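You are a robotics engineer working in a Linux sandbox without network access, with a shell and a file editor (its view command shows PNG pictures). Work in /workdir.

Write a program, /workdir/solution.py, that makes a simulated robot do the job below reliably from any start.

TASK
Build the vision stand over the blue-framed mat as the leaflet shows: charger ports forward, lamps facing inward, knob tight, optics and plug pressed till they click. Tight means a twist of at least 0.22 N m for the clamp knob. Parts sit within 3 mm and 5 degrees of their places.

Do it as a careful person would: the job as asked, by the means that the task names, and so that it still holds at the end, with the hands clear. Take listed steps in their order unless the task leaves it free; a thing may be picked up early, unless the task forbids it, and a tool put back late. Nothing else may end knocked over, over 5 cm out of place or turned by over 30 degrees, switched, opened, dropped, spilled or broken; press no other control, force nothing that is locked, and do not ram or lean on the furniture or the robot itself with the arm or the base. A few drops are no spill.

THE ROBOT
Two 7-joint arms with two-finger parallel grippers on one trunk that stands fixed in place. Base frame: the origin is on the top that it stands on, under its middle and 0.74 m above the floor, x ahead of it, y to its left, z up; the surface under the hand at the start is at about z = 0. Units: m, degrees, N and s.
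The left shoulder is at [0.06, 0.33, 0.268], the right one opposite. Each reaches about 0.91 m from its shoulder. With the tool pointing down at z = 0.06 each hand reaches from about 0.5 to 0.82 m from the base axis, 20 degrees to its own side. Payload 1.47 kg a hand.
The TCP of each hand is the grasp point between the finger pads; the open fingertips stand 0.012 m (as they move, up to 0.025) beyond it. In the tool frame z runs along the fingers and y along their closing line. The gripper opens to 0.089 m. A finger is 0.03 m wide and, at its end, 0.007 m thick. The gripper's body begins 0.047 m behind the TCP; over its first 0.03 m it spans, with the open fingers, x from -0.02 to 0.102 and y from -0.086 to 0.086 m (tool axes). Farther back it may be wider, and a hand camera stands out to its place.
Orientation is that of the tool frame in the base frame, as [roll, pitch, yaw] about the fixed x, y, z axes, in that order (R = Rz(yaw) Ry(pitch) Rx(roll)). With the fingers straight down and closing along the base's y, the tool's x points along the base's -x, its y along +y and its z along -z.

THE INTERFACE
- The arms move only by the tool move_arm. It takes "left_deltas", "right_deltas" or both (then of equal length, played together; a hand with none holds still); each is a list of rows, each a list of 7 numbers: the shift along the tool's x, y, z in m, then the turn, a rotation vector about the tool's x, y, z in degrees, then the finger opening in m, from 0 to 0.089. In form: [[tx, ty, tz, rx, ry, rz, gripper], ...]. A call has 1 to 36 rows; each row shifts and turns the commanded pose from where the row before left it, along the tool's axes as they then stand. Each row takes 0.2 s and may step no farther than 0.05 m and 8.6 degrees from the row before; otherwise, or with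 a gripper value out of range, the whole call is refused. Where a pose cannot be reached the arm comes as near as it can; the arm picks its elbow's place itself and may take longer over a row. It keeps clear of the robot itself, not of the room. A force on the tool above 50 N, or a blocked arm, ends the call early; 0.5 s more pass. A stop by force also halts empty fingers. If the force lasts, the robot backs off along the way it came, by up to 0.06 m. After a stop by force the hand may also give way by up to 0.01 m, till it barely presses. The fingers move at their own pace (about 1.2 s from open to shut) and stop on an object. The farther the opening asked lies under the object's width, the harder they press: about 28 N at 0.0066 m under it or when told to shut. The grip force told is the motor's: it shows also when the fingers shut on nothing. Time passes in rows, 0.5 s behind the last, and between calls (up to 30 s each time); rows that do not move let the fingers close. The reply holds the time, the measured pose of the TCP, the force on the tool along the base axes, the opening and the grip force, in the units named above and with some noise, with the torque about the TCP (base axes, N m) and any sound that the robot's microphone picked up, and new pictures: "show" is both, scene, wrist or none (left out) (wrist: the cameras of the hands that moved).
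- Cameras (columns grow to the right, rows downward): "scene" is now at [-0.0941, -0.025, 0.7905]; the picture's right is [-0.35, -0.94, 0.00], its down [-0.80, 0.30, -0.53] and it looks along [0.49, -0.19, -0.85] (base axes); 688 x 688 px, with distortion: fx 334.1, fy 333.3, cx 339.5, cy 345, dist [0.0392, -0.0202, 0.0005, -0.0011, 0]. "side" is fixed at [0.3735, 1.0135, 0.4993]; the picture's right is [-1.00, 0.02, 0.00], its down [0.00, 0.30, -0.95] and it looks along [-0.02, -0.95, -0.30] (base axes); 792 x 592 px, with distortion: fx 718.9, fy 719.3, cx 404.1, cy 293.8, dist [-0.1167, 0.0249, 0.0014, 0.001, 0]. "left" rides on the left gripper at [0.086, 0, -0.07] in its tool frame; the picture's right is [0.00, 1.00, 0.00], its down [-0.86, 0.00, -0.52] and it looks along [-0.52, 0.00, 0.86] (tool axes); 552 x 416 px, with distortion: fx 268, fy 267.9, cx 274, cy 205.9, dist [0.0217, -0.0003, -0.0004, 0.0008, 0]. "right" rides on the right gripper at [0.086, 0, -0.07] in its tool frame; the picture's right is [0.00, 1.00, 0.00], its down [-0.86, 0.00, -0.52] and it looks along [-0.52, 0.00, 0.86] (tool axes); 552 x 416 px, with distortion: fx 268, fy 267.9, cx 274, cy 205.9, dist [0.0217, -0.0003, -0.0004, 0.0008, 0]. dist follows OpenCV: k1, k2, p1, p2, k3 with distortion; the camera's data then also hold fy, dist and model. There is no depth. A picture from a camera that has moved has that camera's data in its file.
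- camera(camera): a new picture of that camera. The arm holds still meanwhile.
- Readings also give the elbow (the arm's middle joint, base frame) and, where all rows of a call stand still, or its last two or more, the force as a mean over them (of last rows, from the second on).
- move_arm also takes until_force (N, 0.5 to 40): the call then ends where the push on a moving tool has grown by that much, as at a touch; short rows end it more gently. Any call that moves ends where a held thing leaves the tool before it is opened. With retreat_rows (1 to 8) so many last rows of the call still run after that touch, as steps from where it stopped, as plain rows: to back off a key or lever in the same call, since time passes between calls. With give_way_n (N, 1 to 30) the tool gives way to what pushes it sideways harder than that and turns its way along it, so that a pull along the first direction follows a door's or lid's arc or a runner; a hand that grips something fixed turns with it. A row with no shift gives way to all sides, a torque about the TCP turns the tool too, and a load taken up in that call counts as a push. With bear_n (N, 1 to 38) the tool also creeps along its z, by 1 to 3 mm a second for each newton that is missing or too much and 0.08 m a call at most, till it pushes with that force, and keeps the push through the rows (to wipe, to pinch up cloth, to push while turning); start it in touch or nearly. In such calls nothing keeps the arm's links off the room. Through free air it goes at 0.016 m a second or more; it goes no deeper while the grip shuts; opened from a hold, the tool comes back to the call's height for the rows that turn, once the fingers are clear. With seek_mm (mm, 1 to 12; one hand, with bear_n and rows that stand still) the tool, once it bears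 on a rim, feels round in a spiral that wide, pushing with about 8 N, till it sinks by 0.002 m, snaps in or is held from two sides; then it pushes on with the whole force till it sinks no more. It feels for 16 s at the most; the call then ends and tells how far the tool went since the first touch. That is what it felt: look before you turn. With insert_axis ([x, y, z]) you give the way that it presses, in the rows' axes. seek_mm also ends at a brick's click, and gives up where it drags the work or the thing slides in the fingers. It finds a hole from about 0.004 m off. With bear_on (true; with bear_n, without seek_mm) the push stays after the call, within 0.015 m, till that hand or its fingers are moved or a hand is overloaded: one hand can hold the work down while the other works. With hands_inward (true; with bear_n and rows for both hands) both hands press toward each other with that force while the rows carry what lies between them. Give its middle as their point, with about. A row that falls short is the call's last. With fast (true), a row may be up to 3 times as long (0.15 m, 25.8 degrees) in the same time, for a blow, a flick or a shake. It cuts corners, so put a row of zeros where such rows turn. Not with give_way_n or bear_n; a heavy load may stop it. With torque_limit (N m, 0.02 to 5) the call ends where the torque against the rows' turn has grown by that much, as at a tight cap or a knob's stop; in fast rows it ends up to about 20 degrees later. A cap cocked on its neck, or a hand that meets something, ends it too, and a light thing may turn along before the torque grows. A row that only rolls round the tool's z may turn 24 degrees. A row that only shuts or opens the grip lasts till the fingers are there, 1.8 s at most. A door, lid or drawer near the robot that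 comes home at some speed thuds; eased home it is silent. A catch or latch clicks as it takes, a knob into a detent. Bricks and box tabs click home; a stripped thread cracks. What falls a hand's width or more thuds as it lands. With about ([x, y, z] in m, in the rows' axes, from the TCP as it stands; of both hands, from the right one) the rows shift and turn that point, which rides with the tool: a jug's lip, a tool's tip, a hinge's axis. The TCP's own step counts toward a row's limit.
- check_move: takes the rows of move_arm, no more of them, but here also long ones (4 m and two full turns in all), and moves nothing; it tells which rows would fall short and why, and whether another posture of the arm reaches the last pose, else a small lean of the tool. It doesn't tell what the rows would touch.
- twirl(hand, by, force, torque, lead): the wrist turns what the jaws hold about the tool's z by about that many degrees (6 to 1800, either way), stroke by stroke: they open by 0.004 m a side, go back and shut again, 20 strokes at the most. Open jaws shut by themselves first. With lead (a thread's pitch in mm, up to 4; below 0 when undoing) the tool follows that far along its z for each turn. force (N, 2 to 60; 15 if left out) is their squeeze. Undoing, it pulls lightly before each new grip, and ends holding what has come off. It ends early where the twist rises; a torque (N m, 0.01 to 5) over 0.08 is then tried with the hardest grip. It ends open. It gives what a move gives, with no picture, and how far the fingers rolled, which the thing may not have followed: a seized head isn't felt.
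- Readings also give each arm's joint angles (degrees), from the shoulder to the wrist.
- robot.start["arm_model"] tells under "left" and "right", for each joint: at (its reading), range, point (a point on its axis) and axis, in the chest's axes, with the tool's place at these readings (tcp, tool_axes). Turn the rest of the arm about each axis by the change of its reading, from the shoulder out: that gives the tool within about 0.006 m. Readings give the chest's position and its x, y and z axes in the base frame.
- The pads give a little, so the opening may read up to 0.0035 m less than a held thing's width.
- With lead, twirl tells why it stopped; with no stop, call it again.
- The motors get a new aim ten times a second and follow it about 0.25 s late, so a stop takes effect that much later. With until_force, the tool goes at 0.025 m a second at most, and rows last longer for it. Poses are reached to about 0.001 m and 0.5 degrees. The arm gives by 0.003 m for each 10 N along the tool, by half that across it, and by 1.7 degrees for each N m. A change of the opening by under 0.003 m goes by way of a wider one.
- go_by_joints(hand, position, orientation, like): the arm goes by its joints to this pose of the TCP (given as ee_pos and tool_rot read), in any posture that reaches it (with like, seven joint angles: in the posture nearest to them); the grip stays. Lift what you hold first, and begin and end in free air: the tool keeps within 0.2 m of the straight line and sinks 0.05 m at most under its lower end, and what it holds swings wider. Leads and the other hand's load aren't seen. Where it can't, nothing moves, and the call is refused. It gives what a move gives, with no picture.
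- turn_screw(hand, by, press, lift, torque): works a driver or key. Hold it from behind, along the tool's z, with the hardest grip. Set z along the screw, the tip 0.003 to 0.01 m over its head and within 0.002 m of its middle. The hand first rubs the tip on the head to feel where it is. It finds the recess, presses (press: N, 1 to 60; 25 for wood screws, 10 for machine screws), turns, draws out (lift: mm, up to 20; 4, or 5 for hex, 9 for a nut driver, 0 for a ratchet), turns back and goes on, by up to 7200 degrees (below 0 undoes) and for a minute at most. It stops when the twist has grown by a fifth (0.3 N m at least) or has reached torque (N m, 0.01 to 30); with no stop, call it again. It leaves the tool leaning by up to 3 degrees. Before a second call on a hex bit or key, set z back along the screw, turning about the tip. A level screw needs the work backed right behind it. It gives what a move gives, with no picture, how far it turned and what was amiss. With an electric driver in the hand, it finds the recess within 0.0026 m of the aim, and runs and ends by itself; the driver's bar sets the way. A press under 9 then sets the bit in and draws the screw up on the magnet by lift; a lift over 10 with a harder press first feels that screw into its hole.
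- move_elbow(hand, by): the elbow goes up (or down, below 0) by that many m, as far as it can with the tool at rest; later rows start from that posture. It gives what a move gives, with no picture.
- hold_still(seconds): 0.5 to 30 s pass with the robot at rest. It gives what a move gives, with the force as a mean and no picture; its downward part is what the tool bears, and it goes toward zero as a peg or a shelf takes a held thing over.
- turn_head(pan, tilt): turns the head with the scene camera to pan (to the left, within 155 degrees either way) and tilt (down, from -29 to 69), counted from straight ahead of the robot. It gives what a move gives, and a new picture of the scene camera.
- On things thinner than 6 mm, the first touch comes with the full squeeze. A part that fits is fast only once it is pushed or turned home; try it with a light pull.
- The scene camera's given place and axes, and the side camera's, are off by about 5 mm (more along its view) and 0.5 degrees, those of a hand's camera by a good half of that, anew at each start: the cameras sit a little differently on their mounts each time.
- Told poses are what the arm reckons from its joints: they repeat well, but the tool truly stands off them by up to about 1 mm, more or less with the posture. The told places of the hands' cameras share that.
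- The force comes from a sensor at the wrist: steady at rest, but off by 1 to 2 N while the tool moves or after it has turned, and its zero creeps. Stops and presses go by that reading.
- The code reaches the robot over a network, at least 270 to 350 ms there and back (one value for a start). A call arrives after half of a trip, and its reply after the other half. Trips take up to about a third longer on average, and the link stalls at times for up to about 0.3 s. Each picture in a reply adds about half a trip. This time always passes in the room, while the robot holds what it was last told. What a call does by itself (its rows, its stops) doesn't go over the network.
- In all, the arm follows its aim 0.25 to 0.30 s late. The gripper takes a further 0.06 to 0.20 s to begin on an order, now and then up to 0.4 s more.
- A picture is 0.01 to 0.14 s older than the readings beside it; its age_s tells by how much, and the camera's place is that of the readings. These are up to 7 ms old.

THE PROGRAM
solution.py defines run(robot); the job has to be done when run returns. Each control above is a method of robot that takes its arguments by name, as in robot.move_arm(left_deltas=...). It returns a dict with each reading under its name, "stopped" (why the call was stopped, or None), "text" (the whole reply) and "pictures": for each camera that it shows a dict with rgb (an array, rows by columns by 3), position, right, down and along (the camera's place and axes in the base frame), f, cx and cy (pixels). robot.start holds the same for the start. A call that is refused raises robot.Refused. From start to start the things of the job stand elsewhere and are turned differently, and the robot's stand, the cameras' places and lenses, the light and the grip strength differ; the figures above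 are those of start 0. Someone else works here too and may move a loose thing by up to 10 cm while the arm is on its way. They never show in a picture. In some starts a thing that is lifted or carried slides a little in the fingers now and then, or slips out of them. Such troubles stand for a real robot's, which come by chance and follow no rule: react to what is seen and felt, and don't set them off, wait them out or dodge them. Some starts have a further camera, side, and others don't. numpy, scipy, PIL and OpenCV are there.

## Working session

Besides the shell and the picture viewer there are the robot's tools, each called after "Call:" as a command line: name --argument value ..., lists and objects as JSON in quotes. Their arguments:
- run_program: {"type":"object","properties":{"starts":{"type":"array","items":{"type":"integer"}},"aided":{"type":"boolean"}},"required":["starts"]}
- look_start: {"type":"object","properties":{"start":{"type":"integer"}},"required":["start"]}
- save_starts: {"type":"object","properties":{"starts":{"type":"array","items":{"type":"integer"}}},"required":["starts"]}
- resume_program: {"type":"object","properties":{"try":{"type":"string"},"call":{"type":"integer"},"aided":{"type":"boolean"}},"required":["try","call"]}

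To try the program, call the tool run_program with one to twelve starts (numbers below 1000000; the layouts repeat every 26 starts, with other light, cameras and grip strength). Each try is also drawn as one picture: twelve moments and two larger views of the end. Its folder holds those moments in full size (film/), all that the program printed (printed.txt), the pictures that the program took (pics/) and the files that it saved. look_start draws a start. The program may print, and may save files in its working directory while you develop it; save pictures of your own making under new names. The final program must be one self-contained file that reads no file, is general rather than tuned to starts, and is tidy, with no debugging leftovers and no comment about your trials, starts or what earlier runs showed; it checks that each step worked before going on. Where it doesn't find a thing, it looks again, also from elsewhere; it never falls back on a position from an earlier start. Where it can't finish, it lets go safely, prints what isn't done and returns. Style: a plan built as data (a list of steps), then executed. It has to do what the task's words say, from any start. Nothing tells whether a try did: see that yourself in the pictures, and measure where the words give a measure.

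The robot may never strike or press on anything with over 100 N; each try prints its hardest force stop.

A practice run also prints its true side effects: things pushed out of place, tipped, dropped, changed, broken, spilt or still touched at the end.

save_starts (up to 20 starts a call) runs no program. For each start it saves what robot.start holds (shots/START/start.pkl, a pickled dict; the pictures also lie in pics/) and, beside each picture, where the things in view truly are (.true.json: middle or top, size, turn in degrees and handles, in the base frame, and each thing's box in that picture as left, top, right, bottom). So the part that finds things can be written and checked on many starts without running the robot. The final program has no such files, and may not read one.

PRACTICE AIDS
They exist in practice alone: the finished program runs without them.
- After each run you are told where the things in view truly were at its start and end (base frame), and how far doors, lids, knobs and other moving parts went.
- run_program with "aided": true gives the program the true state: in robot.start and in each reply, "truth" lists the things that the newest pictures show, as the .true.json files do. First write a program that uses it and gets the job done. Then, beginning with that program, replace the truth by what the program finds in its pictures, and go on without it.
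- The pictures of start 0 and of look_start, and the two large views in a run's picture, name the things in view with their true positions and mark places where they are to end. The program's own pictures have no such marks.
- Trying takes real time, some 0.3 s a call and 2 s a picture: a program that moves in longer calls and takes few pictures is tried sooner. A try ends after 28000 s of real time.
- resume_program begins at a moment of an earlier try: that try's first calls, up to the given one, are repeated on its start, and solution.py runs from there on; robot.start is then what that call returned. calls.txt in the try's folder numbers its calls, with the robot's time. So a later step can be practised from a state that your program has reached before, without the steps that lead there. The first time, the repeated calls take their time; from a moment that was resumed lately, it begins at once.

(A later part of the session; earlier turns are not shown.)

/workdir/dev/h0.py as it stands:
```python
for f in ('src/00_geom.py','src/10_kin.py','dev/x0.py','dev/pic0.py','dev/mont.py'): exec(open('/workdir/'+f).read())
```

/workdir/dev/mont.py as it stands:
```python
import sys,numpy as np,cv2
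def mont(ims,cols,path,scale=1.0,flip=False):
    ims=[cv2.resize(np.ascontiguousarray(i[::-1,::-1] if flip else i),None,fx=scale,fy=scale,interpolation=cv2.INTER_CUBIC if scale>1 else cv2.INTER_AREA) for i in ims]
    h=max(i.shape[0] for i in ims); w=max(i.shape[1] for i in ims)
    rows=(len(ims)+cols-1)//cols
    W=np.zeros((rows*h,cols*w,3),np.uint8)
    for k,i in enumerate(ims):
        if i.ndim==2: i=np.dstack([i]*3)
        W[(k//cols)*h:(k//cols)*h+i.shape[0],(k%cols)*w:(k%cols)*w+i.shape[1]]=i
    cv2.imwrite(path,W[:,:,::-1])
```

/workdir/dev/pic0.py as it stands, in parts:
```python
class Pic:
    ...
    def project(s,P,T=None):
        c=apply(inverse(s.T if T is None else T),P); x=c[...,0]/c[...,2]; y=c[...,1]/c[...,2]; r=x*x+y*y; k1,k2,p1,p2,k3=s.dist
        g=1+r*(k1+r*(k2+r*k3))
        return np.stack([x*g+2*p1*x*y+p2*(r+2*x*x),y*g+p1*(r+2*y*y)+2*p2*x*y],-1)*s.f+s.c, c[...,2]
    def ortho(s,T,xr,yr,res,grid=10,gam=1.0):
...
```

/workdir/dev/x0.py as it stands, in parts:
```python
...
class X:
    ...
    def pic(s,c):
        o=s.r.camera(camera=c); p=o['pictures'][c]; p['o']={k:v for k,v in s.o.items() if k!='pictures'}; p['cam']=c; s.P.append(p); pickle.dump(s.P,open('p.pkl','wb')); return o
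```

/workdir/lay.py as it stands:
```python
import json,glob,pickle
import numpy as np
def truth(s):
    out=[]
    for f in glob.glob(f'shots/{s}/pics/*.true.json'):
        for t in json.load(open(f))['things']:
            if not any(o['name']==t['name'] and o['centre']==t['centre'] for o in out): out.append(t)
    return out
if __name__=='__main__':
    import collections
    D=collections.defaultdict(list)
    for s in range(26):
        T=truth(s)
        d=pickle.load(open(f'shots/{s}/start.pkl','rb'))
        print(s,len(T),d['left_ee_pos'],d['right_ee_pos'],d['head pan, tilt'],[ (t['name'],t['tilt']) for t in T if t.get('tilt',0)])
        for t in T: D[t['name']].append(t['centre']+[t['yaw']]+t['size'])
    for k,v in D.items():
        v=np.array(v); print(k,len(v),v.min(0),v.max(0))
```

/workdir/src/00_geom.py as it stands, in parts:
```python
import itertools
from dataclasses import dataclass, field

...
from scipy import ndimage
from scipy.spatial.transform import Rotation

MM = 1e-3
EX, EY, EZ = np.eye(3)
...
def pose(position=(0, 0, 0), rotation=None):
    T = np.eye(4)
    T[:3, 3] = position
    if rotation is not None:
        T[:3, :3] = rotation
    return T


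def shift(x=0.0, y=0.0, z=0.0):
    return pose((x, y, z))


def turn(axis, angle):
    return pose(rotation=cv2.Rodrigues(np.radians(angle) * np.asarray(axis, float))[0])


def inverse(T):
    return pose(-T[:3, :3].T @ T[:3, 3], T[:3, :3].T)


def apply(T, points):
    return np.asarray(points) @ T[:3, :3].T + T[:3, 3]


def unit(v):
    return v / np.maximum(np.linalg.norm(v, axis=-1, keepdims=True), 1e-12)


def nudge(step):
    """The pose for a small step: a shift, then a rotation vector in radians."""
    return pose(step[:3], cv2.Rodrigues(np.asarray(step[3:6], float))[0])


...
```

Call:
run_program --starts '[20]'

```text
start 20: the program ran to its end; ended at 39 s after 33 calls; force stops 0; side effects: none; picture: runs/008_start20/film.png
truly, at the start (base frame, m): corner peg middle [0.379, -0.136, 0.015], turned -124.0 degrees; corner peg middle [0.119, -0.219, 0.015], turned 85.0 degrees; corner peg middle [0.165, -0.438, 0.015], turned -162.0 degrees; corner peg middle [0.137, -0.159, 0.015], turned -178.0 degrees; side lamp middle [0.19, -0.247, 0.032], turned 64.0 degrees; side lamp middle [0.107, -0.408, 0.032], turned 87.0 degrees; part nest middle [0.167, -0.511, 0.008], turned -59.0 degrees; demo charger middle [0.089, -0.636, 0.015], turned -2.0 degrees; column middle [0.528, -0.671, 0.085], turned -118.0 degrees; camera arm middle [0.435, -0.577, 0.01], turned -96.0 degrees; clamp collar middle [0.497, -0.131, 0.005], turned -50.0 degrees; clamp knob middle [0.474, -0.269, 0.011], turned 132.0 degrees; ring light middle [0.388, -0.671, 0.014], turned 170.0 degrees; lens middle [0.499, -0.492, 0.021], turned -33.0 degrees; camera middle [0.275, -0.585, 0.019], turned -72.0 degrees; radio plug middle [0.19, -0.302, 0.018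], turned 116.0 degrees
truly, at the end (base frame, m): corner peg middle [0.379, -0.136, 0.015], turned -124.0 degrees; corner peg middle [0.119, -0.219, 0.015], turned 85.0 degrees; corner peg middle [0.165, -0.438, 0.015], turned -162.0 degrees; corner peg middle [0.137, -0.159, 0.015], turned -178.0 degrees; side lamp middle [0.19, -0.247, 0.032], turned 64.0 degrees; side lamp middle [0.107, -0.408, 0.032], turned 87.0 degrees; part nest middle [0.167, -0.511, 0.008], turned -59.0 degrees; demo charger middle [0.089, -0.636, 0.015], turned -2.0 degrees; column middle [0.528, -0.671, 0.085], turned -118.0 degrees; camera arm middle [0.435, -0.577, 0.01], turned -96.0 degrees; clamp collar middle [0.497, -0.131, 0.005], turned -50.0 degrees; clamp knob middle [0.474, -0.269, 0.011], turned 132.0 degrees; ring light middle [0.388, -0.671, 0.014], turned 170.0 degrees; lens middle [0.499, -0.492, 0.021], turned -33.0 degrees; camera middle [0.275, -0.585, 0.019], turned -72.0 degrees; radio plug middle [0.19, -0.302, 0.018], turned 116.0 degrees
6, 27, 28, 29, 30, 31, 32, 33, 34, 35, 36 (row 25: the arm would meet the robot's body; short by 0.006 m and 0.0 degrees; no clear posture reaches the last pose 
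(0, 0.06, 30, 90) n 2 row 14, 15, 16, 17, 18, 19, 20, 21, 22, 23, 24, 25, 26, 27, 28, 29, 30, 31, 32, 33, 34, 35, 36 (row 14: the arm would meet the robot's body; short by 0.005 m and 0.0 degr
(0, 0.06, 45, 90) n 2 row 15, 16, 17, 18, 19, 20, 21, 22, 23, 24, 25, 26, 27, 28, 29, 30, 31, 32, 33, 34, 35, 36 (row 15: the arm would meet the robot's body; short by 0.004 m and 0.0 degrees;
(60, 0.04, 45, 180) n 2 row 24, 25, 26, 27, 28, 29, 30, 31, 32, 33, 34, 35, 36 (row 24: the arm would meet the robot's body; short by 0.004 m and 0.0 degrees; no clear posture reaches the last p
(100, 0.04, 45, 180) n 2 row 25, 26, 27, 28, 29, 30, 31, 32, 33, 34, 35, 36 (row 25: the arm would meet the robot's body; short by 0.005 m and 0.0 degrees; no clear posture reaches the last pose 
GJ [ 45.59 -17.51  21.21 135.01   7.11  61.56  62.5 ] [-1.59 -0.49  1.29  0.19  0.59 -0.06 -0.7 ] 17.1 []
('postx', 0.04) n 1 row 33, 34, 35, 36 (row 33: the arm would meet the robot's body; short by 0.005 m and 0.0 degrees; no clear posture reaches the last pose from here)
('postx', 0.08) n 1 row is in reach
('postx', 0.12) n 1 row is in reach
('postx', 0.16) n 1 row is in reach
('postx', 0.25) n 1 row 32, 33, 34, 35, 36 (row 32: the arm would meet the robot's body; short by 0.004 m and 0.0 degrees; no clear posture reaches the last pose from here; it does with the 
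GJ [ 39.69 -42.87  16.18 152.87  11.7   69.25 -42.5 ] [ 0.41  0.17 -0.48  0.03 -0.2  -0.05  0.3 ] 22.4 []
('posty', 0.03, 0.04) n 2 row 15, 16, 17, 18, 19, 20, 21, 22, 23, 24, 25, 26, 27, 28, 29, 30, 31, 32, 33, 34, 35, 36 (row 15: the arm would meet the robot's body; short by 0.003 m and 0.0 degrees;
('posty', 0.07, 0.04) n 2 row 20, 21, 22, 23, 24, 25, 26, 27, 28, 29, 30, 31, 32, 33, 34, 35, 36 (row 20: the arm would meet the robot's body; short by 0.005 m and 0.0 degrees; no clear posture re
('posty', 0.03, 0.12) n 2 row 24, 25, 26, 27, 28, 29, 30, 31, 32, 33, 34, 35, 36 (row 24: the arm would meet the robot's body; short by 0.006 m and 0.0 degrees; no clear posture reaches the last p
GJ [ 50.68 -65.19  22.17 168.15  40.85  59.52 127.5 ] [-0.58 -0.31  0.73 -0.15  0.45  0.38 -0.2 ] 29.5 []
GJ [ 42.01   9.94   3.91 112.79  26.91  87.7   37.5 ] [-1.91  0.36  1.89 -0.29 -0.21  0.1   0.  ] 32.6 []
GJ [  0 -20   0 120   0  80   0] [-0.1  0.   0.2  0.   0.   0.   0.3] 35.7 []
```

```bash
cd /workdir; head -n 13 runs/008_start20/printed.txt | tail -n 10; python3 - <<'E'
exec(open('dev/h0.py').read())
P=pickle.load(open('runs/008_start20/p.pkl','rb'))
ims=[Pic(P[0]).ortho(pose((0,-0.025,0),np.array([EX,EZ,-EY]).T),(-130,130),(-30,260),0.6,20,0.6),
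Pic(P[1]).ortho(pose((0.02,0,0),np.array([EY,EZ,EX]).T),(-150,110),(-30,260),0.6,20,0.6),
Pic(P[2]).ortho(pose((0,-0.025,0),np.array([EX,EZ,-EY]).T),(-260,260),(-30,550),1.2,40,0.6),
Pic(P[3]).ortho(pose((0,0,0.1)),(-130,130),(-160,130),0.6,20,0.6)]
mont(ims,4,'pics/a.png')
E
```

```text
(0, 0.04, 30, 180) n 2 row 24, 25, 26, 27, 28, 29, 30, 31, 32, 33, 34, 35, 36 (row 24: the arm would meet the robot's body; short by 0.005 m and 0.0 degrees; no clear posture reaches the last p
(0, 0.04, 45, 180) n 2 row 23, 24, 25, 26, 27, 28, 29, 30, 31, 32, 33, 34, 35, 36 (row 23: the arm would meet the robot's body; short by 0.005 m and 0.0 degrees; no clear posture reaches the la
(0, 0.07, 45, 180) n 2 row 23, 24, 25, 26, 27, 28, 29, 30, 31, 32, 33, 34, 35, 36 (row 23: the arm would meet the robot's body; short by 0.005 m and 0.0 degrees; no clear posture reaches the la
(0, 0.1, 45, 180) n 2 row 25, 26, 27, 28, 29, 30, 31, 32, 33, 34, 35, 36 (row 25: the arm would meet the robot's body; short by 0.004 m and 0.0 degrees; no clear posture reaches the last pose 
(0, 0.04, 20, 180) n 2 row 25, 26, 27, 28, 29, 30, 31, 32, 33, 34, 35, 36 (row 25: the arm would meet the robot's body; short by 0.006 m and 0.0 degrees; no clear posture reaches the last pose 
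(0, 0.04, 25, 180) n 2 row 25, 26, 27, 28, 29, 30, 31, 32, 33, 34, 35, 36 (row 25: the arm would meet the robot's body; short by 0.006 m and 0.0 degrees; no clear posture reaches the last pose 
(0, 0.06, 30, 90) n 2 row 14, 15, 16, 17, 18, 19, 20, 21, 22, 23, 24, 25, 26, 27, 28, 29, 30, 31, 32, 33, 34, 35, 36 (row 14: the arm would meet the robot's body; short by 0.005 m and 0.0 degr
(0, 0.06, 45, 90) n 2 row 15, 16, 17, 18, 19, 20, 21, 22, 23, 24, 25, 26, 27, 28, 29, 30, 31, 32, 33, 34, 35, 36 (row 15: the arm would meet the robot's body; short by 0.004 m and 0.0 degrees;
(60, 0.04, 45, 180) n 2 row 24, 25, 26, 27, 28, 29, 30, 31, 32, 33, 34, 35, 36 (row 24: the arm would meet the robot's body; short by 0.004 m and 0.0 degrees; no clear posture reaches the last p
(100, 0.04, 45, 180) n 2 row 25, 26, 27, 28, 29, 30, 31, 32, 33, 34, 35, 36 (row 25: the arm would meet the robot's body; short by 0.005 m and 0.0 degrees; no clear posture reaches the last pose 
```

View /workdir/pics/a.png

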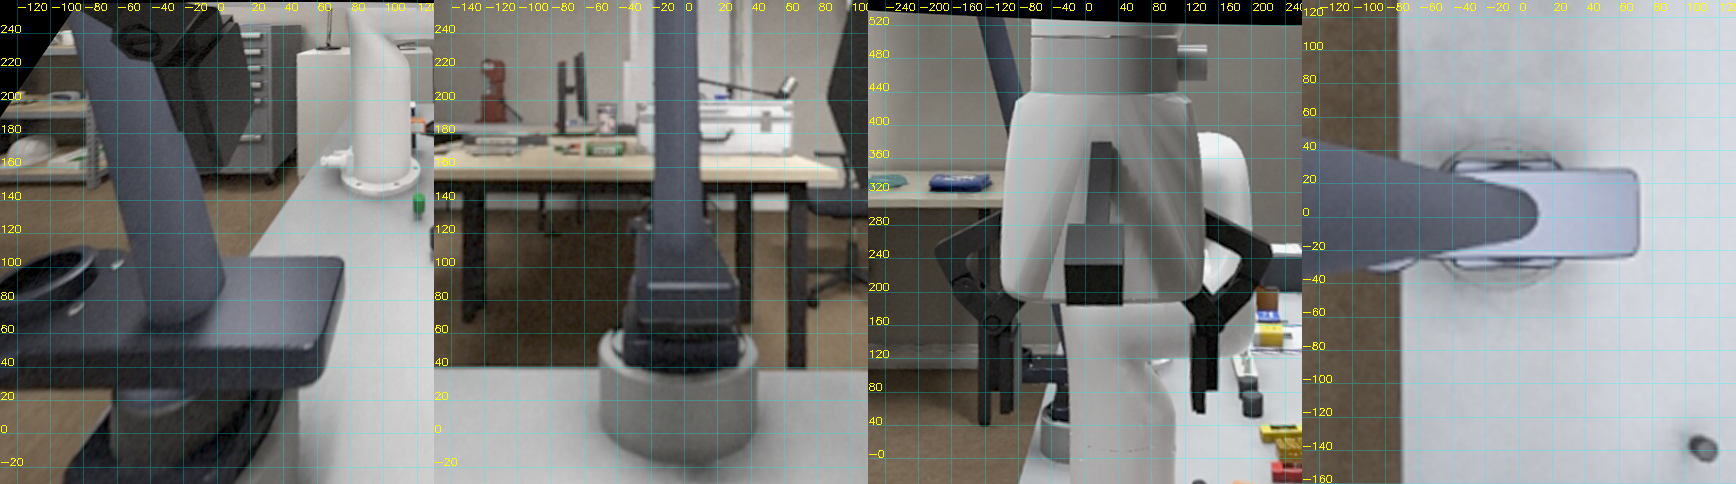

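```bash
cd /workdir; python3 - <<'E'
exec(open('dev/h0.py').read())
np.set_printoptions(precision=4)
A=[];b=[]
for s in range(26):
    d=pickle.load(open(f'shots/{s}/start.pkl','rb')); pan,t=np.radians(d['head pan, tilt']); p=d['pictures']['scene']['position']
    c,sn=np.cos(pan),np.sin(pan); t-=1.05
    A+=[[1,0,c,-sn,c*t],[0,1,sn,c,sn*t]]; b+=[p[0],p[1]]
print(np.linalg.lstsq(np.array(A),np.array(b),rcond=None)[0])
P=pickle.load(open('runs/008_start20/p.pkl','rb'))
def boxl(lo,hi):
    c=np.array(list(itertools.product(*zip(lo,hi))))*MM
    return [np.linspace(c[i],c[j],8) for i in range(8) for j in range(i) if bin(i^j).count('1')==1]
def circ(r,z,x=0): a=np.linspace(0,2*np.pi,40); return np.c_[x+r*np.cos(a),r*np.sin(a),z+0*a]*MM
ims=[]
for p in P:
    pc=Pic(p); im=(255*(p['rgb']/255)**.6).astype(np.uint8); T=shift(-0.016,0,0)@turn(EZ,p['o']['head pan, tilt'][0])
    for l in boxl((-100,-26,62),(88,26,76))+[circ(52,0),circ(52,38),np.linspace((0,0,76),(-130,0,700),10)*MM]:
        uv,z=pc.project(apply(T,l)); cv2.polylines(im,[np.round(uv[z>0.02]).astype(np.int32)],False,(255,0,0))
    ims.append(im)
ims[2]=ims[2][50:466,300:750]; ims[3]=ims[3][250:666,200:500]
mont(ims,4,'pics/a.png',0.85)
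P=pickle.load(open('runs/004_start3/p.pkl','rb'))
mont([Pic(P[i]).ortho(shift(0.352,-0.05,0.014)@turn(EZ,0),(-125,140),(-125,125),0.3,10,0.7) for i in (17,24)],2,'pics/b.png')
E
```

```text
[-0.1599 -0.0001  0.0681  0.     -0.0696]
```

View /workdir/pics/a.png

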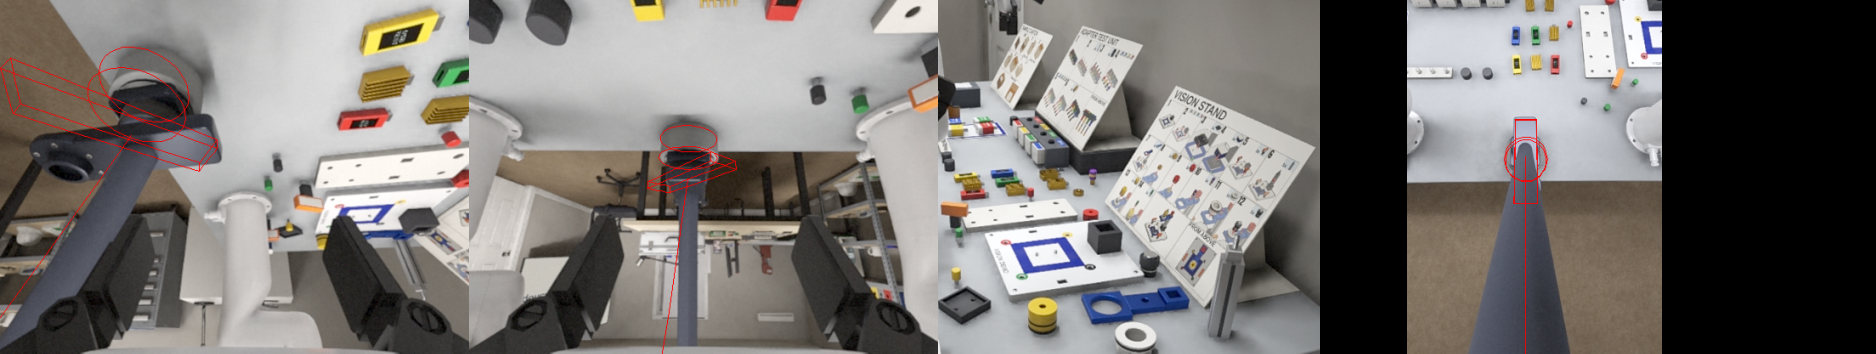

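View /workdir/pics/b.png

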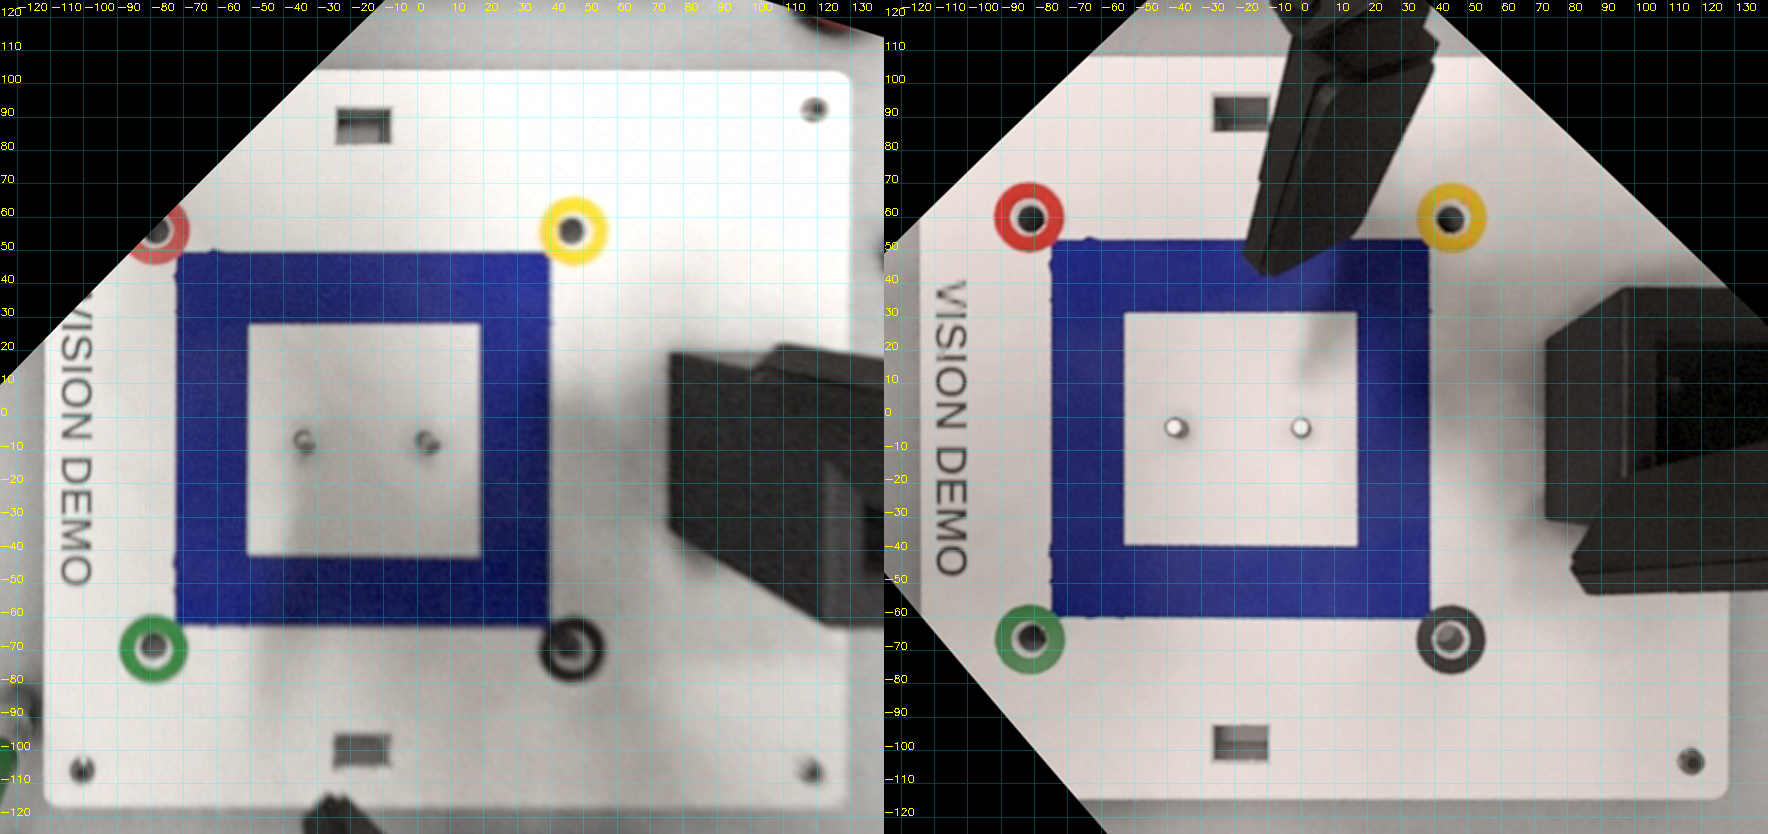

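```bash
cd /workdir; cat > src/20_shape.py <<'E'
# ---------------------------------------------------------------- shapes

class Prism:
    """An upright prism on a rounded rectangle, given in mm. One without a colour is a hole."""

    def __init__(self, size, bottom, top, colour=None, at=(0, 0), corner=0.0):
        self.half = np.array(size) * MM / 2
        self.bottom, self.top = bottom * MM, top * MM
        self.colour = colour
        self.at = np.array(at) * MM
        self.corner = corner * MM

    def distance(self, x, y, z):
        """Signed distance from the surface, below zero inside."""
        dx = abs(x - self.at[0]) - (self.half[0] - self.corner)
        dy = abs(y - self.at[1]) - (self.half[1] - self.corner)
        side = self.join(dx, dy) - self.corner
        return self.join(side, np.maximum(self.bottom - z, z - self.top))

    @staticmethod
    def join(a, b):
        return np.sqrt(np.maximum(a, 0) ** 2 + np.maximum(b, 0) ** 2) + np.minimum(np.maximum(a, b), 0)

    def corners(self):
        """For each corner, counterclockwise: the middle of its rounding and the normals beside it."""
        normals = [EX, EY, -EX, -EY, EX]
        return [(np.r_[self.at + (a + b)[:2] * (self.half - self.corner), 0], a, b)
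                for a, b in itertools.pairwise(normals)]

    def outline(self, spacing):
        """Points round the section at z = 0, and their normals."""
        points, normals, corners = [], [], self.corners()
        for (middle, a, b), (following, _, _) in zip(corners, corners[1:] + corners[:1]):
            arc = spaced(0, np.pi / 2, self.corner * np.pi / 2, spacing)[:, None]
            line = spaced(0, 1, np.linalg.norm(following - middle), spacing)[:, None]
            normals += [a * np.cos(arc) + b * np.sin(arc), b + 0 * line]
            points += [middle + 0 * arc, middle + (following - middle) * line]
        normals = np.vstack(normals)
        return np.vstack(points) + self.corner * normals, normals

    def heights(self, spacing):
        return spaced(self.bottom, self.top, self.top - self.bottom, spacing)

    def surface(self, spacing):
        """Points on all faces, and their normals."""
        ring, outward = self.outline(spacing)
        grid = np.array(list(itertools.product(*(spaced(-h, h, 2 * h, spacing) for h in self.half))))
        grid = grid + self.at
        cap = np.c_[grid, 0 * grid[:, 0]][self.distance(*grid.T, (self.bottom + self.top) / 2) < 0]
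        faces = [(ring + z * EZ, outward) for z in self.heights(spacing)]
        faces += [(cap + self.top * EZ, EZ + 0 * cap), (cap + self.bottom * EZ, -EZ + 0 * cap)]
        return map(np.vstack, zip(*faces))

    def creases(self, spacing):
        """Points on the sharp edges, and the normals of the two faces that meet there."""
        ring, outward = self.outline(spacing)
        side = 1 if self.colour else -1
        edges = [(ring + z * EZ, side * outward, cap + 0 * ring)
                 for z, cap in ((self.top, EZ), (self.bottom, -EZ))]
        if not self.corner:
            up = self.heights(spacing)[:, None] * EZ
            edges += [(middle + up, side * a + 0 * up, side * b + 0 * up)
                      for middle, a, b in self.corners()]
        return map(np.vstack, zip(*edges))

    def flanks(self, eye, spacing):
        """Points where lines of sight graze the rounded corners, and their normals."""
        found = [(np.zeros((0, 3)), np.zeros((0, 3)))]
        up = self.heights(spacing)[:, None] * EZ
        for middle, a, b in self.corners():
            way = (eye - middle)[:2]
            if np.hypot(*way) > self.corner:
                for side in (1, -1):
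                    angle = np.arctan2(way[1], way[0]) + side * np.arccos(self.corner / np.hypot(*way))
                    normal = np.array([np.cos(angle), np.sin(angle), 0])
                    if normal @ a > 0 and normal @ b >= 0:
                        found.append((middle + self.corner * normal + up, normal + 0 * up))
        return map(np.vstack, zip(*found))


def rod(diameter, bottom, top, colour=None, at=(0, 0)):
    return Prism((diameter, diameter), bottom, top, colour, at, diameter / 2)


def spaced(first, last, length, spacing):
    """The middles of the equal pieces, no longer than spacing, that a stretch is cut into."""
    count = int(np.ceil(length / spacing - 1e-6))
    return first + (last - first) * (np.arange(count) + 0.5) / max(count, 1)


class Shape:
    """A body made by adding prisms and cutting holes, in the order given."""

    def __init__(self, *prisms, spacing=2.0):
        self.prisms = prisms
        self.spacing = spacing * MM
        solid = [p for p in prisms if p.colour]
        self.low = np.min([np.r_[p.at - p.half, p.bottom] for p in solid], 0)
        self.high = np.max([np.r_[p.at + p.half, p.top] for p in solid], 0)
        self.middle = (self.low + self.high) / 2
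        self.radius = np.linalg.norm(self.high - self.low) / 2

    def distance(self, points):
        x, y, z = np.ascontiguousarray(np.moveaxis(points, -1, 0))
        nearest = np.inf
        for prism in self.prisms:
            d = prism.distance(x, y, z)
            nearest = np.minimum(nearest, d) if prism.colour else np.maximum(nearest, -d)
        return nearest

    @cached_property
    def skin(self):
        """Points on the outside, their normals and their colours."""
        pieces = []
        for prism in self.prisms:
            points, normals = prism.surface(self.spacing)
            normals = normals if prism.colour else -normals
            bare = ((self.distance(points + 2e-5 * normals) > 0)
                    & (self.distance(points - 2e-5 * normals) < 0))
            pieces.append((points[bare], normals[bare], np.full(bare.sum(), prism.colour or 'any')))
        return tuple(map(np.concatenate, zip(*pieces)))

    @cached_property
    def creases(self):
        """Points on the outside edges, the normals of both faces, and the colours."""
        pieces = []
        for prism in self.prisms:
            points, a, b = prism.creases(self.spacing)
            bare = ((self.distance(points + 2e-5 * (a + b)) > 0)
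                    | (self.distance(points + 2e-5 * (a - b)) > 0))
            bare &= self.distance(points - 2e-5 * (a + b)) < 0
            pieces.append((points[bare], a[bare], b[bare], np.full(bare.sum(), prism.colour or 'any')))
        return tuple(map(np.concatenate, zip(*pieces)))

    @cached_property
    def cloud(self):
        """Points all over the outside, for clearance checks."""
        return np.r_[thinned(self.skin[0], 4 * MM), thinned(self.creases[0], 3 * MM)]

    def edges(self, eye):
        """The edges seen from a point: points, tangents, and which of them bound a face."""
        points, a, b, _ = self.creases
        sees_a, sees_b = (np.sum((eye - points) * n, 1) > 0 for n in (a, b))
        seen = sees_a | sees_b
        pieces = [(points[seen], np.cross(a, b)[seen], (sees_a != sees_b)[seen])]
        for prism in self.prisms:
            if prism.colour and prism.corner and prism.top - prism.bottom > MM:
                points, _ = prism.flanks(eye, self.spacing)
                pieces.append((points, EZ + 0 * points, np.ones(len(points), bool)))
        points, tangents, bounding = map(np.concatenate, zip(*pieces))
        seen = ~self.hides(points, eye)
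        return points[seen], tangents[seen], bounding[seen]

    def hides(self, points, eye, margin=-0.1 * MM):
        """Which of the points this body, grown by the margin, hides from the eye."""
        way = eye - points + 1e-12
        ends = (np.array([self.low - margin, self.high + margin])[:, None] - points) / way
        first, last = np.maximum(ends.min(0).max(1), 0), np.minimum(ends.max(0).min(1), 1)
        hidden = last > first
        if hidden.any():
            along = first[hidden, None] + (last - first)[hidden, None] * np.linspace(0.1, 1, 20) ** 1.5
            samples = points[hidden, None] + along[..., None] * way[hidden, None]
            hidden[hidden] = self.distance(samples).min(1) < margin
        return hidden


def thinned(points, cell):
    """One point for each cube of that size."""
    return points[np.unique(np.round(points / cell), axis=0, return_index=True)[1]]


@dataclass(eq=False)
class Body:
    """A shape at a pose."""
    shape: Shape
    T: np.ndarray

    @property
    def middle(self):
        return apply(self.T, self.shape.middle)

    @property
    def cloud(self):
        return apply(self.T, self.shape.cloud)

    def distance(self, points):
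        return self.shape.distance(apply(inverse(self.T), points))

    def hides(self, points, eye, margin=-0.1 * MM):
        back = inverse(self.T)
        return self.shape.hides(apply(back, points), apply(back, eye), margin)


E
cat > src/30_robot.py <<'E'
# ---------------------------------------------------------------- the robot's own shape

OPEN = 0.089
DOWN = pose(rotation=np.diag([-1.0, 1.0, -1.0]))
PAD_WIDTH, PAD_LENGTH, PAD_THICKNESS = 31, 41, 6.5

# Capsules along the arm: link, both ends in that link's axes, radius; mm.
LIMBS = [
    (0, (0, 0, -230), (0, 0, 0), 50), (0, (0, 0, 0), (0, 65, 0), 46),
    (1, (0, 68, 0), (0, 68, 105), 44), (1, (0, 68, 105), (0, 0, 105), 44),
    (1, (0, 0, 105), (0, 0, 215), 44),
    (2, (0, 0, 215), (52, 0, 293), 43), (2, (52, 0, 293), (52, -62, 293), 42),
    (3, (0, -66, 0), (-78, -66, 60), 40), (3, (-78, -66, 60), (-78, 0, 60), 40),
    (3, (-78, 0, 60), (-78, 0, 185), 40),
    (4, (0, 0, -157), (0, -52, -85), 31), (4, (0, -52, -85), (0, -50, 0), 35),
    (5, (0, -30, 0), (0, 0, 0), 38), (5, (0, 0, 0), (-76, 0, 0), 38),
    (5, (-76, 0, -12), (-76, 0, 90), 40),
    (6, (2, -16, -125), (5, -24, -70), 34), (6, (2, 16, -125), (5, 24, -70), 34),
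    (6, (-35, 0, -110), (-35, 0, -90), 21), (6, (55, 0, -108), (91, 0, -83), 20),
]
MAST_POLE = ((-15, 0, 90), (-160, 0, 740), 25)
HEAD = ((-160, 0, 740), (-130, 0, 800), 90)
MAST_FOOT = Shape(rod(104, 0, 40, 'any', (-16, 0)), Prism((80, 68), 40, 72, 'any', (-16, 0)),
                  Prism((190, 54), 72, 92, 'any', (-23, 0)), spacing=4)
ARM_FOOT = Shape(rod(128, 0, 12, 'any'), rod(100, 12, 170, 'any'),
                 Prism((60, 56), 12, 50, 'any', (-70, 0)), spacing=4)


def beads(first, last, radius):
    """A capsule given in mm, as spheres (n, 4)."""
    count = 1 + int(np.ceil(np.linalg.norm(np.subtract(last, first)) / (0.8 * radius)))
    return np.linspace((*first, radius), (*last, radius), count) * MM


LIMB_BEADS = np.vstack([beads(*limb[1:]) for limb in LIMBS])
LIMB_LINKS = np.concatenate([[limb[0]] * len(beads(*limb[1:])) for limb in LIMBS])


def tip_reach(width):
    """How far the fingertips stand beyond the TCP; they swing forward as they close."""
    link, inset = 55 * MM, 9 * MM
    ahead = np.sqrt(link ** 2 - (np.array([width, OPEN]) / 2 - inset) ** 2)
    return 12 * MM + ahead[0] - ahead[1]


def finger_prisms(width):
    """Both pads, then the fingers' backs and their links, in the tool's axes."""
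    half, tip = width / MM / 2, tip_reach(width) / MM
    # Width, from and to how far behind the tip, from and to how far out of the pad's face.
    pieces = [(PAD_WIDTH, 0, PAD_LENGTH, 0, PAD_THICKNESS), (18, 10, 42, 6, 14), (26, 40, 54, 0, 20),
              (28, 50, 62, -10, 28), (14, 58, 70, 5, 36), (14, 66, 92, 10, 48 - half / 7)]
    return [Prism((across, outer - inner), tip - back, tip - front, 'dark',
                  (0, side * (half + (inner + outer) / 2)))
            for across, front, back, inner, outer in pieces for side in (1, -1)]


@cache
def fingers_shape(width):
    return Shape(*finger_prisms(width))


@cache
def gripper_shape(width):
    return Shape(*finger_prisms(width),
                 Prism((54, 108), -85, -46, 'any', (6, 0), 12), Prism((74, 104), -155, -85, 'any', corner=20),
                 Prism((28, 32), -122, -79, 'any', (-37, 0)), Prism((38, 30), -102, -63, 'any', (91, 0)),
                 Prism((40, 14), -128, -88, 'any', (56, 0)), spacing=5)


E
sed -i 's/^from dataclasses import dataclass, field/from dataclasses import dataclass, field\nfrom functools import cache, cached_property/; s/^from scipy.spatial.transform/from scipy.spatial import cKDTree\nfrom scipy.spatial.transform/' src/00_geom.py
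cat > src/40_picture.py <<'E'
# ---------------------------------------------------------------- pictures

HUES = {'red': (-16, 10), 'orange': (14, 30), 'brass': (30, 50), 'yellow': (37, 60),
        'green': (105, 160), 'blue': (205, 248), 'purple': (258, 300)}
COLOURS = [*HUES, 'dark', 'white', 'grey']


def ramp(value, zero, one):
    return np.clip((value - zero) / (one - zero), 0, 1)


def camera_pose(data):
    axes = np.array([data['right'], data['down'], data['along']]).T
    return pose(data['position'], Rotation.from_matrix(axes).as_matrix())


@dataclass(eq=False)
class Mount:
    """How far a camera truly sits from its told place, in its own axes."""
    error: np.ndarray = field(default_factory=pose)


class Picture:
    """An undistorted picture, with its camera and the pieces of the robot that may block it."""

    def __init__(self, data, mount, spheres=np.zeros((0, 4)), fingers=None):
        self.K = np.array([[data['f'], 0, data['cx']], [0, data.get('fy', data['f']), data['cy']], [0, 0, 1]])
        self.size = data['rgb'].shape[1::-1]
        lookup = cv2.initUndistortRectifyMap(self.K, np.array(data.get('dist', [0] * 5), float), None,
                                             self.K, self.size, cv2.CV_32FC1)
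        self.rgb = cv2.remap(np.asarray(data['rgb'], np.uint8), *lookup, cv2.INTER_CUBIC,
                             borderMode=cv2.BORDER_REPLICATE)
        self.told = camera_pose(data)
        self.mount, self.spheres, self.fingers = mount, spheres, fingers

    @property
    def T(self):
        return self.told @ self.mount.error

    @property
    def eye(self):
        return self.T[:3, 3]

    def project(self, points, T=np.eye(4)):
        """Pixels of points that are given in the frame T."""
        seen = apply(inverse(self.T) @ T, points) @ self.K.T
        return seen[..., :2] / np.maximum(seen[..., 2:], 1e-6)

    def rays(self, pixels):
        return unit(np.insert(pixels, 2, 1.0, -1) @ np.linalg.inv(self.K).T) @ self.T[:3, :3].T

    def within(self, pixels, border=3):
        return np.all((pixels > border) & (pixels < np.array(self.size) - 1 - border), -1)

    def pixel_size(self, point):
        return np.linalg.norm(point - self.eye) / self.K[0, 0]

    @staticmethod
    def sample(image, pixels):
        """The image's values at an array (rows, columns, 2) of pixels."""
        return cv2.remap(image, np.clip(pixels, -9, 9999).astype(np.float32), None, cv2.INTER_LINEAR)

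    @cached_property
    def open_view(self):
        """1 where no piece of the robot is in the way, else 0."""
        cell = 4
        pixels = np.stack(np.meshgrid(*(np.arange(0, n, cell) + 1.5 for n in self.size)), -1)
        rays = self.rays(pixels.reshape(-1, 2))
        way, radius = self.spheres[:, :3] - self.eye, self.spheres[:, 3] + 2 * MM
        ahead = rays @ way.T
        blocked = np.any((ahead > 0) & (np.sum(way ** 2, 1) - ahead ** 2 < radius ** 2), 1)
        if self.fingers:
            blocked |= self.fingers.hides(self.eye + 0.2 * rays, self.eye, 1.5 * MM)
        clear = (~blocked).reshape(pixels.shape[:2]).astype(np.uint8)
        return cv2.resize(clear, None, fx=cell, fy=cell, interpolation=cv2.INTER_NEAREST)

    def shows(self, points, bodies=()):
        """Which of the points lie in the picture, hidden neither by the robot nor by the bodies."""
        pixels = self.project(points)
        seen = self.within(pixels)
        columns, rows = pixels[seen].astype(int).T
        seen[seen] = self.open_view[rows, columns] > 0
        for body in bodies:
            if seen.any():
                seen[seen] = ~body.hides(points[seen], self.eye, -0.7 * MM)
        return seen

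    @cached_property
    def smooth(self):
        return cv2.GaussianBlur(self.rgb.astype(np.float32), (0, 0), 0.7)

    def nearest_edges(self, pixels, normals, reach):
        """Search along each normal: how many pixels off the best edge is, and its contrast."""
        steps = np.arange(-reach - 1.5, reach + 1.51, 0.5)
        line = pixels[:, None] + steps[:, None] * normals[:, None]
        along = (normals @ [[0, 1], [-1, 0]])[:, None]
        profile = sum(self.sample(self.smooth, line + k * along) for k in (-1, 0, 1)) / 3
        slope = np.linalg.norm(profile[:, 4:] - profile[:, :-4], axis=2)
        before, here, after = slope[:, :-2], slope[:, 1:-1], slope[:, 2:]
        steps = steps[3:-3]
        contrast = here / (profile[:, 3:-3].max(2) + 25)
        merit = np.sqrt(contrast) * np.exp(-0.7 * (steps / reach) ** 2) * (here >= before) * (here > after)
        best = np.arange(len(pixels)), merit.argmax(1)
        bend = np.minimum(before[best] - 2 * here[best] + after[best], -1e-6)
        offset = steps[best[1]] + np.clip(0.25 * (before[best] - after[best]) / bend, -0.25, 0.25)
        return offset, contrast[best] * (merit[best] > 0)


# ---------------------------------------------------------------- fitting shapes to edges

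class Match:
    """A body's edge points, paired with the nearest edges in one picture."""

    def __init__(self, body, picture, reach, others=(), masked=True):
        points, tangents, bounding = body.shape.edges(apply(inverse(body.T), picture.eye))
        pixels = picture.project(points, body.T)
        along = picture.project(points + MM * tangents, body.T) - pixels
        seen = picture.shows(apply(body.T, points), others) if masked else picture.within(pixels)
        self.picture, self.points, self.bounding = picture, points[seen], bounding[seen]
        self.share = seen.mean() if len(seen) else 0.0
        self.normals = unit(along[seen]) @ [[0, -1], [1, 0]]
        self.length = np.minimum(np.linalg.norm(along[seen], axis=1) * body.shape.spacing / MM, 4) / 4
        self.offset = self.contrast = np.zeros(0)
        if seen.any():
            self.offset, self.contrast = picture.nearest_edges(pixels[seen], self.normals, reach)
        self.targets = pixels[seen] + self.offset[:, None] * self.normals
        self.weights = self.length * ramp(self.contrast, 0.05, 0.35) * np.where(self.bounding, 1, 0.5)

    def misses(self, T):
        """By how many pixels each point misses its edge if the body stands at T."""
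        return np.sum((self.picture.project(self.points, T) - self.targets) * self.normals, 1)


def solve(misses, weights, start, spread, tolerance):
    """Robust least squares, with each unknown drawn toward zero within its spread."""
    x, spread = np.array(start, float), np.array(spread, float)
    first = misses(x)
    J = np.array([(misses(x + 1e-5 * way) - first) / 1e-5 for way in np.eye(len(x))]).T
    change = np.zeros(len(x))
    for _ in range(8):
        w = weights / (1 + ((first + J @ change) / tolerance) ** 2) ** 2
        change = -np.linalg.solve(J.T * w @ J + np.diag(spread ** -2), J.T * w @ first + x / spread ** 2)
    return x + change


def fit(body, pictures, spread, others=(), reaches=(5, 3, 2, 2), axes=np.eye(3)):
    """The body, moved so that its edges meet those in the pictures.

    The spread tells how far it may go: mm along, then degrees about, each of the axes.
    """
    spread = np.r_[np.array(spread[:3]) * MM, np.radians(spread[3:])] + 1e-9
    pivot = pose(body.middle, axes)
    local = inverse(pivot) @ body.T
    x = np.zeros(6)
    for reach in reaches:
        moved = Body(body.shape, pivot @ nudge(x) @ local)
        matches = [Match(moved, picture, reach, others) for picture in pictures]
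        x = solve(lambda x: np.concatenate([m.misses(pivot @ nudge(x) @ local) for m in matches]),
                  np.concatenate([m.weights for m in matches]), x, spread, 0.6 * reach)
    return Body(body.shape, pivot @ nudge(x) @ local)


def edge_support(body, pictures, others=()):
    """The share of the body's outline along which the pictures show an edge."""
    found = total = 0.0
    for picture in pictures:
        match = Match(body, picture, 2, others)
        length = match.length * match.bounding
        found += length @ (ramp(abs(match.offset), 1.8, 0.9) * ramp(match.contrast, 0.06, 0.2))
        total += length.sum()
    return found / (total + 1)


E
cat > dev/h1.py <<'E'
import glob,os,time
for f in sorted(glob.glob('/workdir/src/*.py')): exec(compile(open(f).read(),f,'exec'))
for f in ('dev/pic0.py','dev/mont.py'): exec(open('/workdir/'+f).read())
import pickle
sys.path.insert(0,'/workdir')
np.set_printoptions(precision=2,suppress=True,linewidth=170)
def crop(pic,bodies,size=300,span=None,gam=0.7,centre=None,flip=True):
    """zoomed crop round the first body with edges drawn"""
    b=bodies[0] if bodies else None
    c3=b.middle if centre is None else centre
    c=pic.project(c3); r=(span or b.shape.radius*1.25)/pic.pixel_size(c3); k=size/(2*r)
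    im=cv2.warpAffine(pic.rgb,np.array([[k,0,size/2-k*c[0]],[0,k,size/2-k*c[1]]]),(size,size),flags=cv2.INTER_CUBIC)
    im=(255*(im/255.)**gam).astype(np.uint8)
    for b in bodies:
        p,t,bd=b.shape.edges(apply(inverse(b.T),pic.eye)); uv=(pic.project(p,b.T)-c)*k+size/2
        for u,x in zip(uv,bd):
            if abs(u).max()<5000: cv2.circle(im,tuple(np.round(u*4).astype(int).tolist()),3,(0,255,255) if x else (255,0,255),-1,cv2.LINE_AA,2)
    return np.ascontiguousarray(im[::-1,::-1]) if flip else im
def ortho(pic,T,xr,yr,res,grid=10,gam=0.7):
    p=Pic.__new__(Pic); p.rgb=pic.rgb; p.f=np.diag(pic.K)[:2]; p.c=pic.K[:2,2]; p.dist=np.zeros(5); p.T=pic.T
    return p.ortho(T,xr,yr,res,grid,gam)
def label(im,t): cv2.putText(im,t,(2,im.shape[0]-4),0,0.42,(0,0,0),3); cv2.putText(im,t,(2,im.shape[0]-4),0,0.42,(255,255,0),1); return im
E
cat > src/35_parts.py <<'E'
# ---------------------------------------------------------------- the kit

DECK = 16 * MM
PEG_HOLES = {'dark': (62, -62), 'yellow': (62, 62), 'green': (-62, -62), 'red': (-62, 62)}
PLATE = Shape(
    Prism((240, 220), -16, 0, 'white', (25, 0), 5),
    Prism((111, 111), 0, 0.1, 'blue'), Prism((69, 69), 0, 0.1),
    *(prism for colour, at in PEG_HOLES.items() for prism in (rod(20, 0, 0.1, colour, at), rod(11, 0, 0.1, at=at))),
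    Prism((52, 52), 0, 40, 'dark', (117, 0)), spacing=3)


E
cat > dev/t_col.py <<'E'
exec(open('dev/h1.py').read())
from lay import truth
import collections
# hue statistics over the start pictures
H=np.zeros((50,360))
for s in range(26):
    d=pickle.load(open(f'shots/{s}/start.pkl','rb'))
    for c in ('left',):
        rgb=cv2.GaussianBlur(d['pictures'][c]['rgb'].astype(np.float32),(0,0),0.7)[:200]
        v=rgb.max(2); ch=v-rgb.min(2); ok=(ch<0.2*v)&(v>60)&(v<235)
        g=np.median(rgb[ok]/rgb[ok].mean(1,keepdims=True),0)
        if s<8: print(s,g,np.median(v[ok]))
        n=rgb/g; hsv=cv2.cvtColor(n.astype(np.float32),cv2.COLOR_RGB2HSV); sat=(n.max(2)-n.min(2))/(n.max(2)+15)
        np.add.at(H,((sat*49).astype(int),((hsv[...,0]+40)%360).astype(int)),1)
im=cv2.applyColorMap(np.clip(np.log1p(H)*36,0,255).astype(np.uint8),cv2.COLORMAP_INFERNO); im=cv2.resize(im,None,fx=4,fy=5,interpolation=0)
for h in range(-40,320,10): cv2.putText(im,str(h),((h+40)*4,245),0,0.35,(255,255,255))
cv2.imwrite('pics/a.png',im)
E
python3 dev/t_col.py
```

```text
0 [1.01 1.01 0.98] 173.92407
1 [0.98 1.   1.02] 157.95651
2 [0.97 1.01 1.03] 170.5936
3 [1.02 1.   0.98] 157.14807
4 [1.04 1.   0.96] 169.22458
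5 [1. 1. 1.] 165.2008
6 [0.96 1.01 1.04] 164.41042
7 [0.99 1.02 0.99] 164.42075
```

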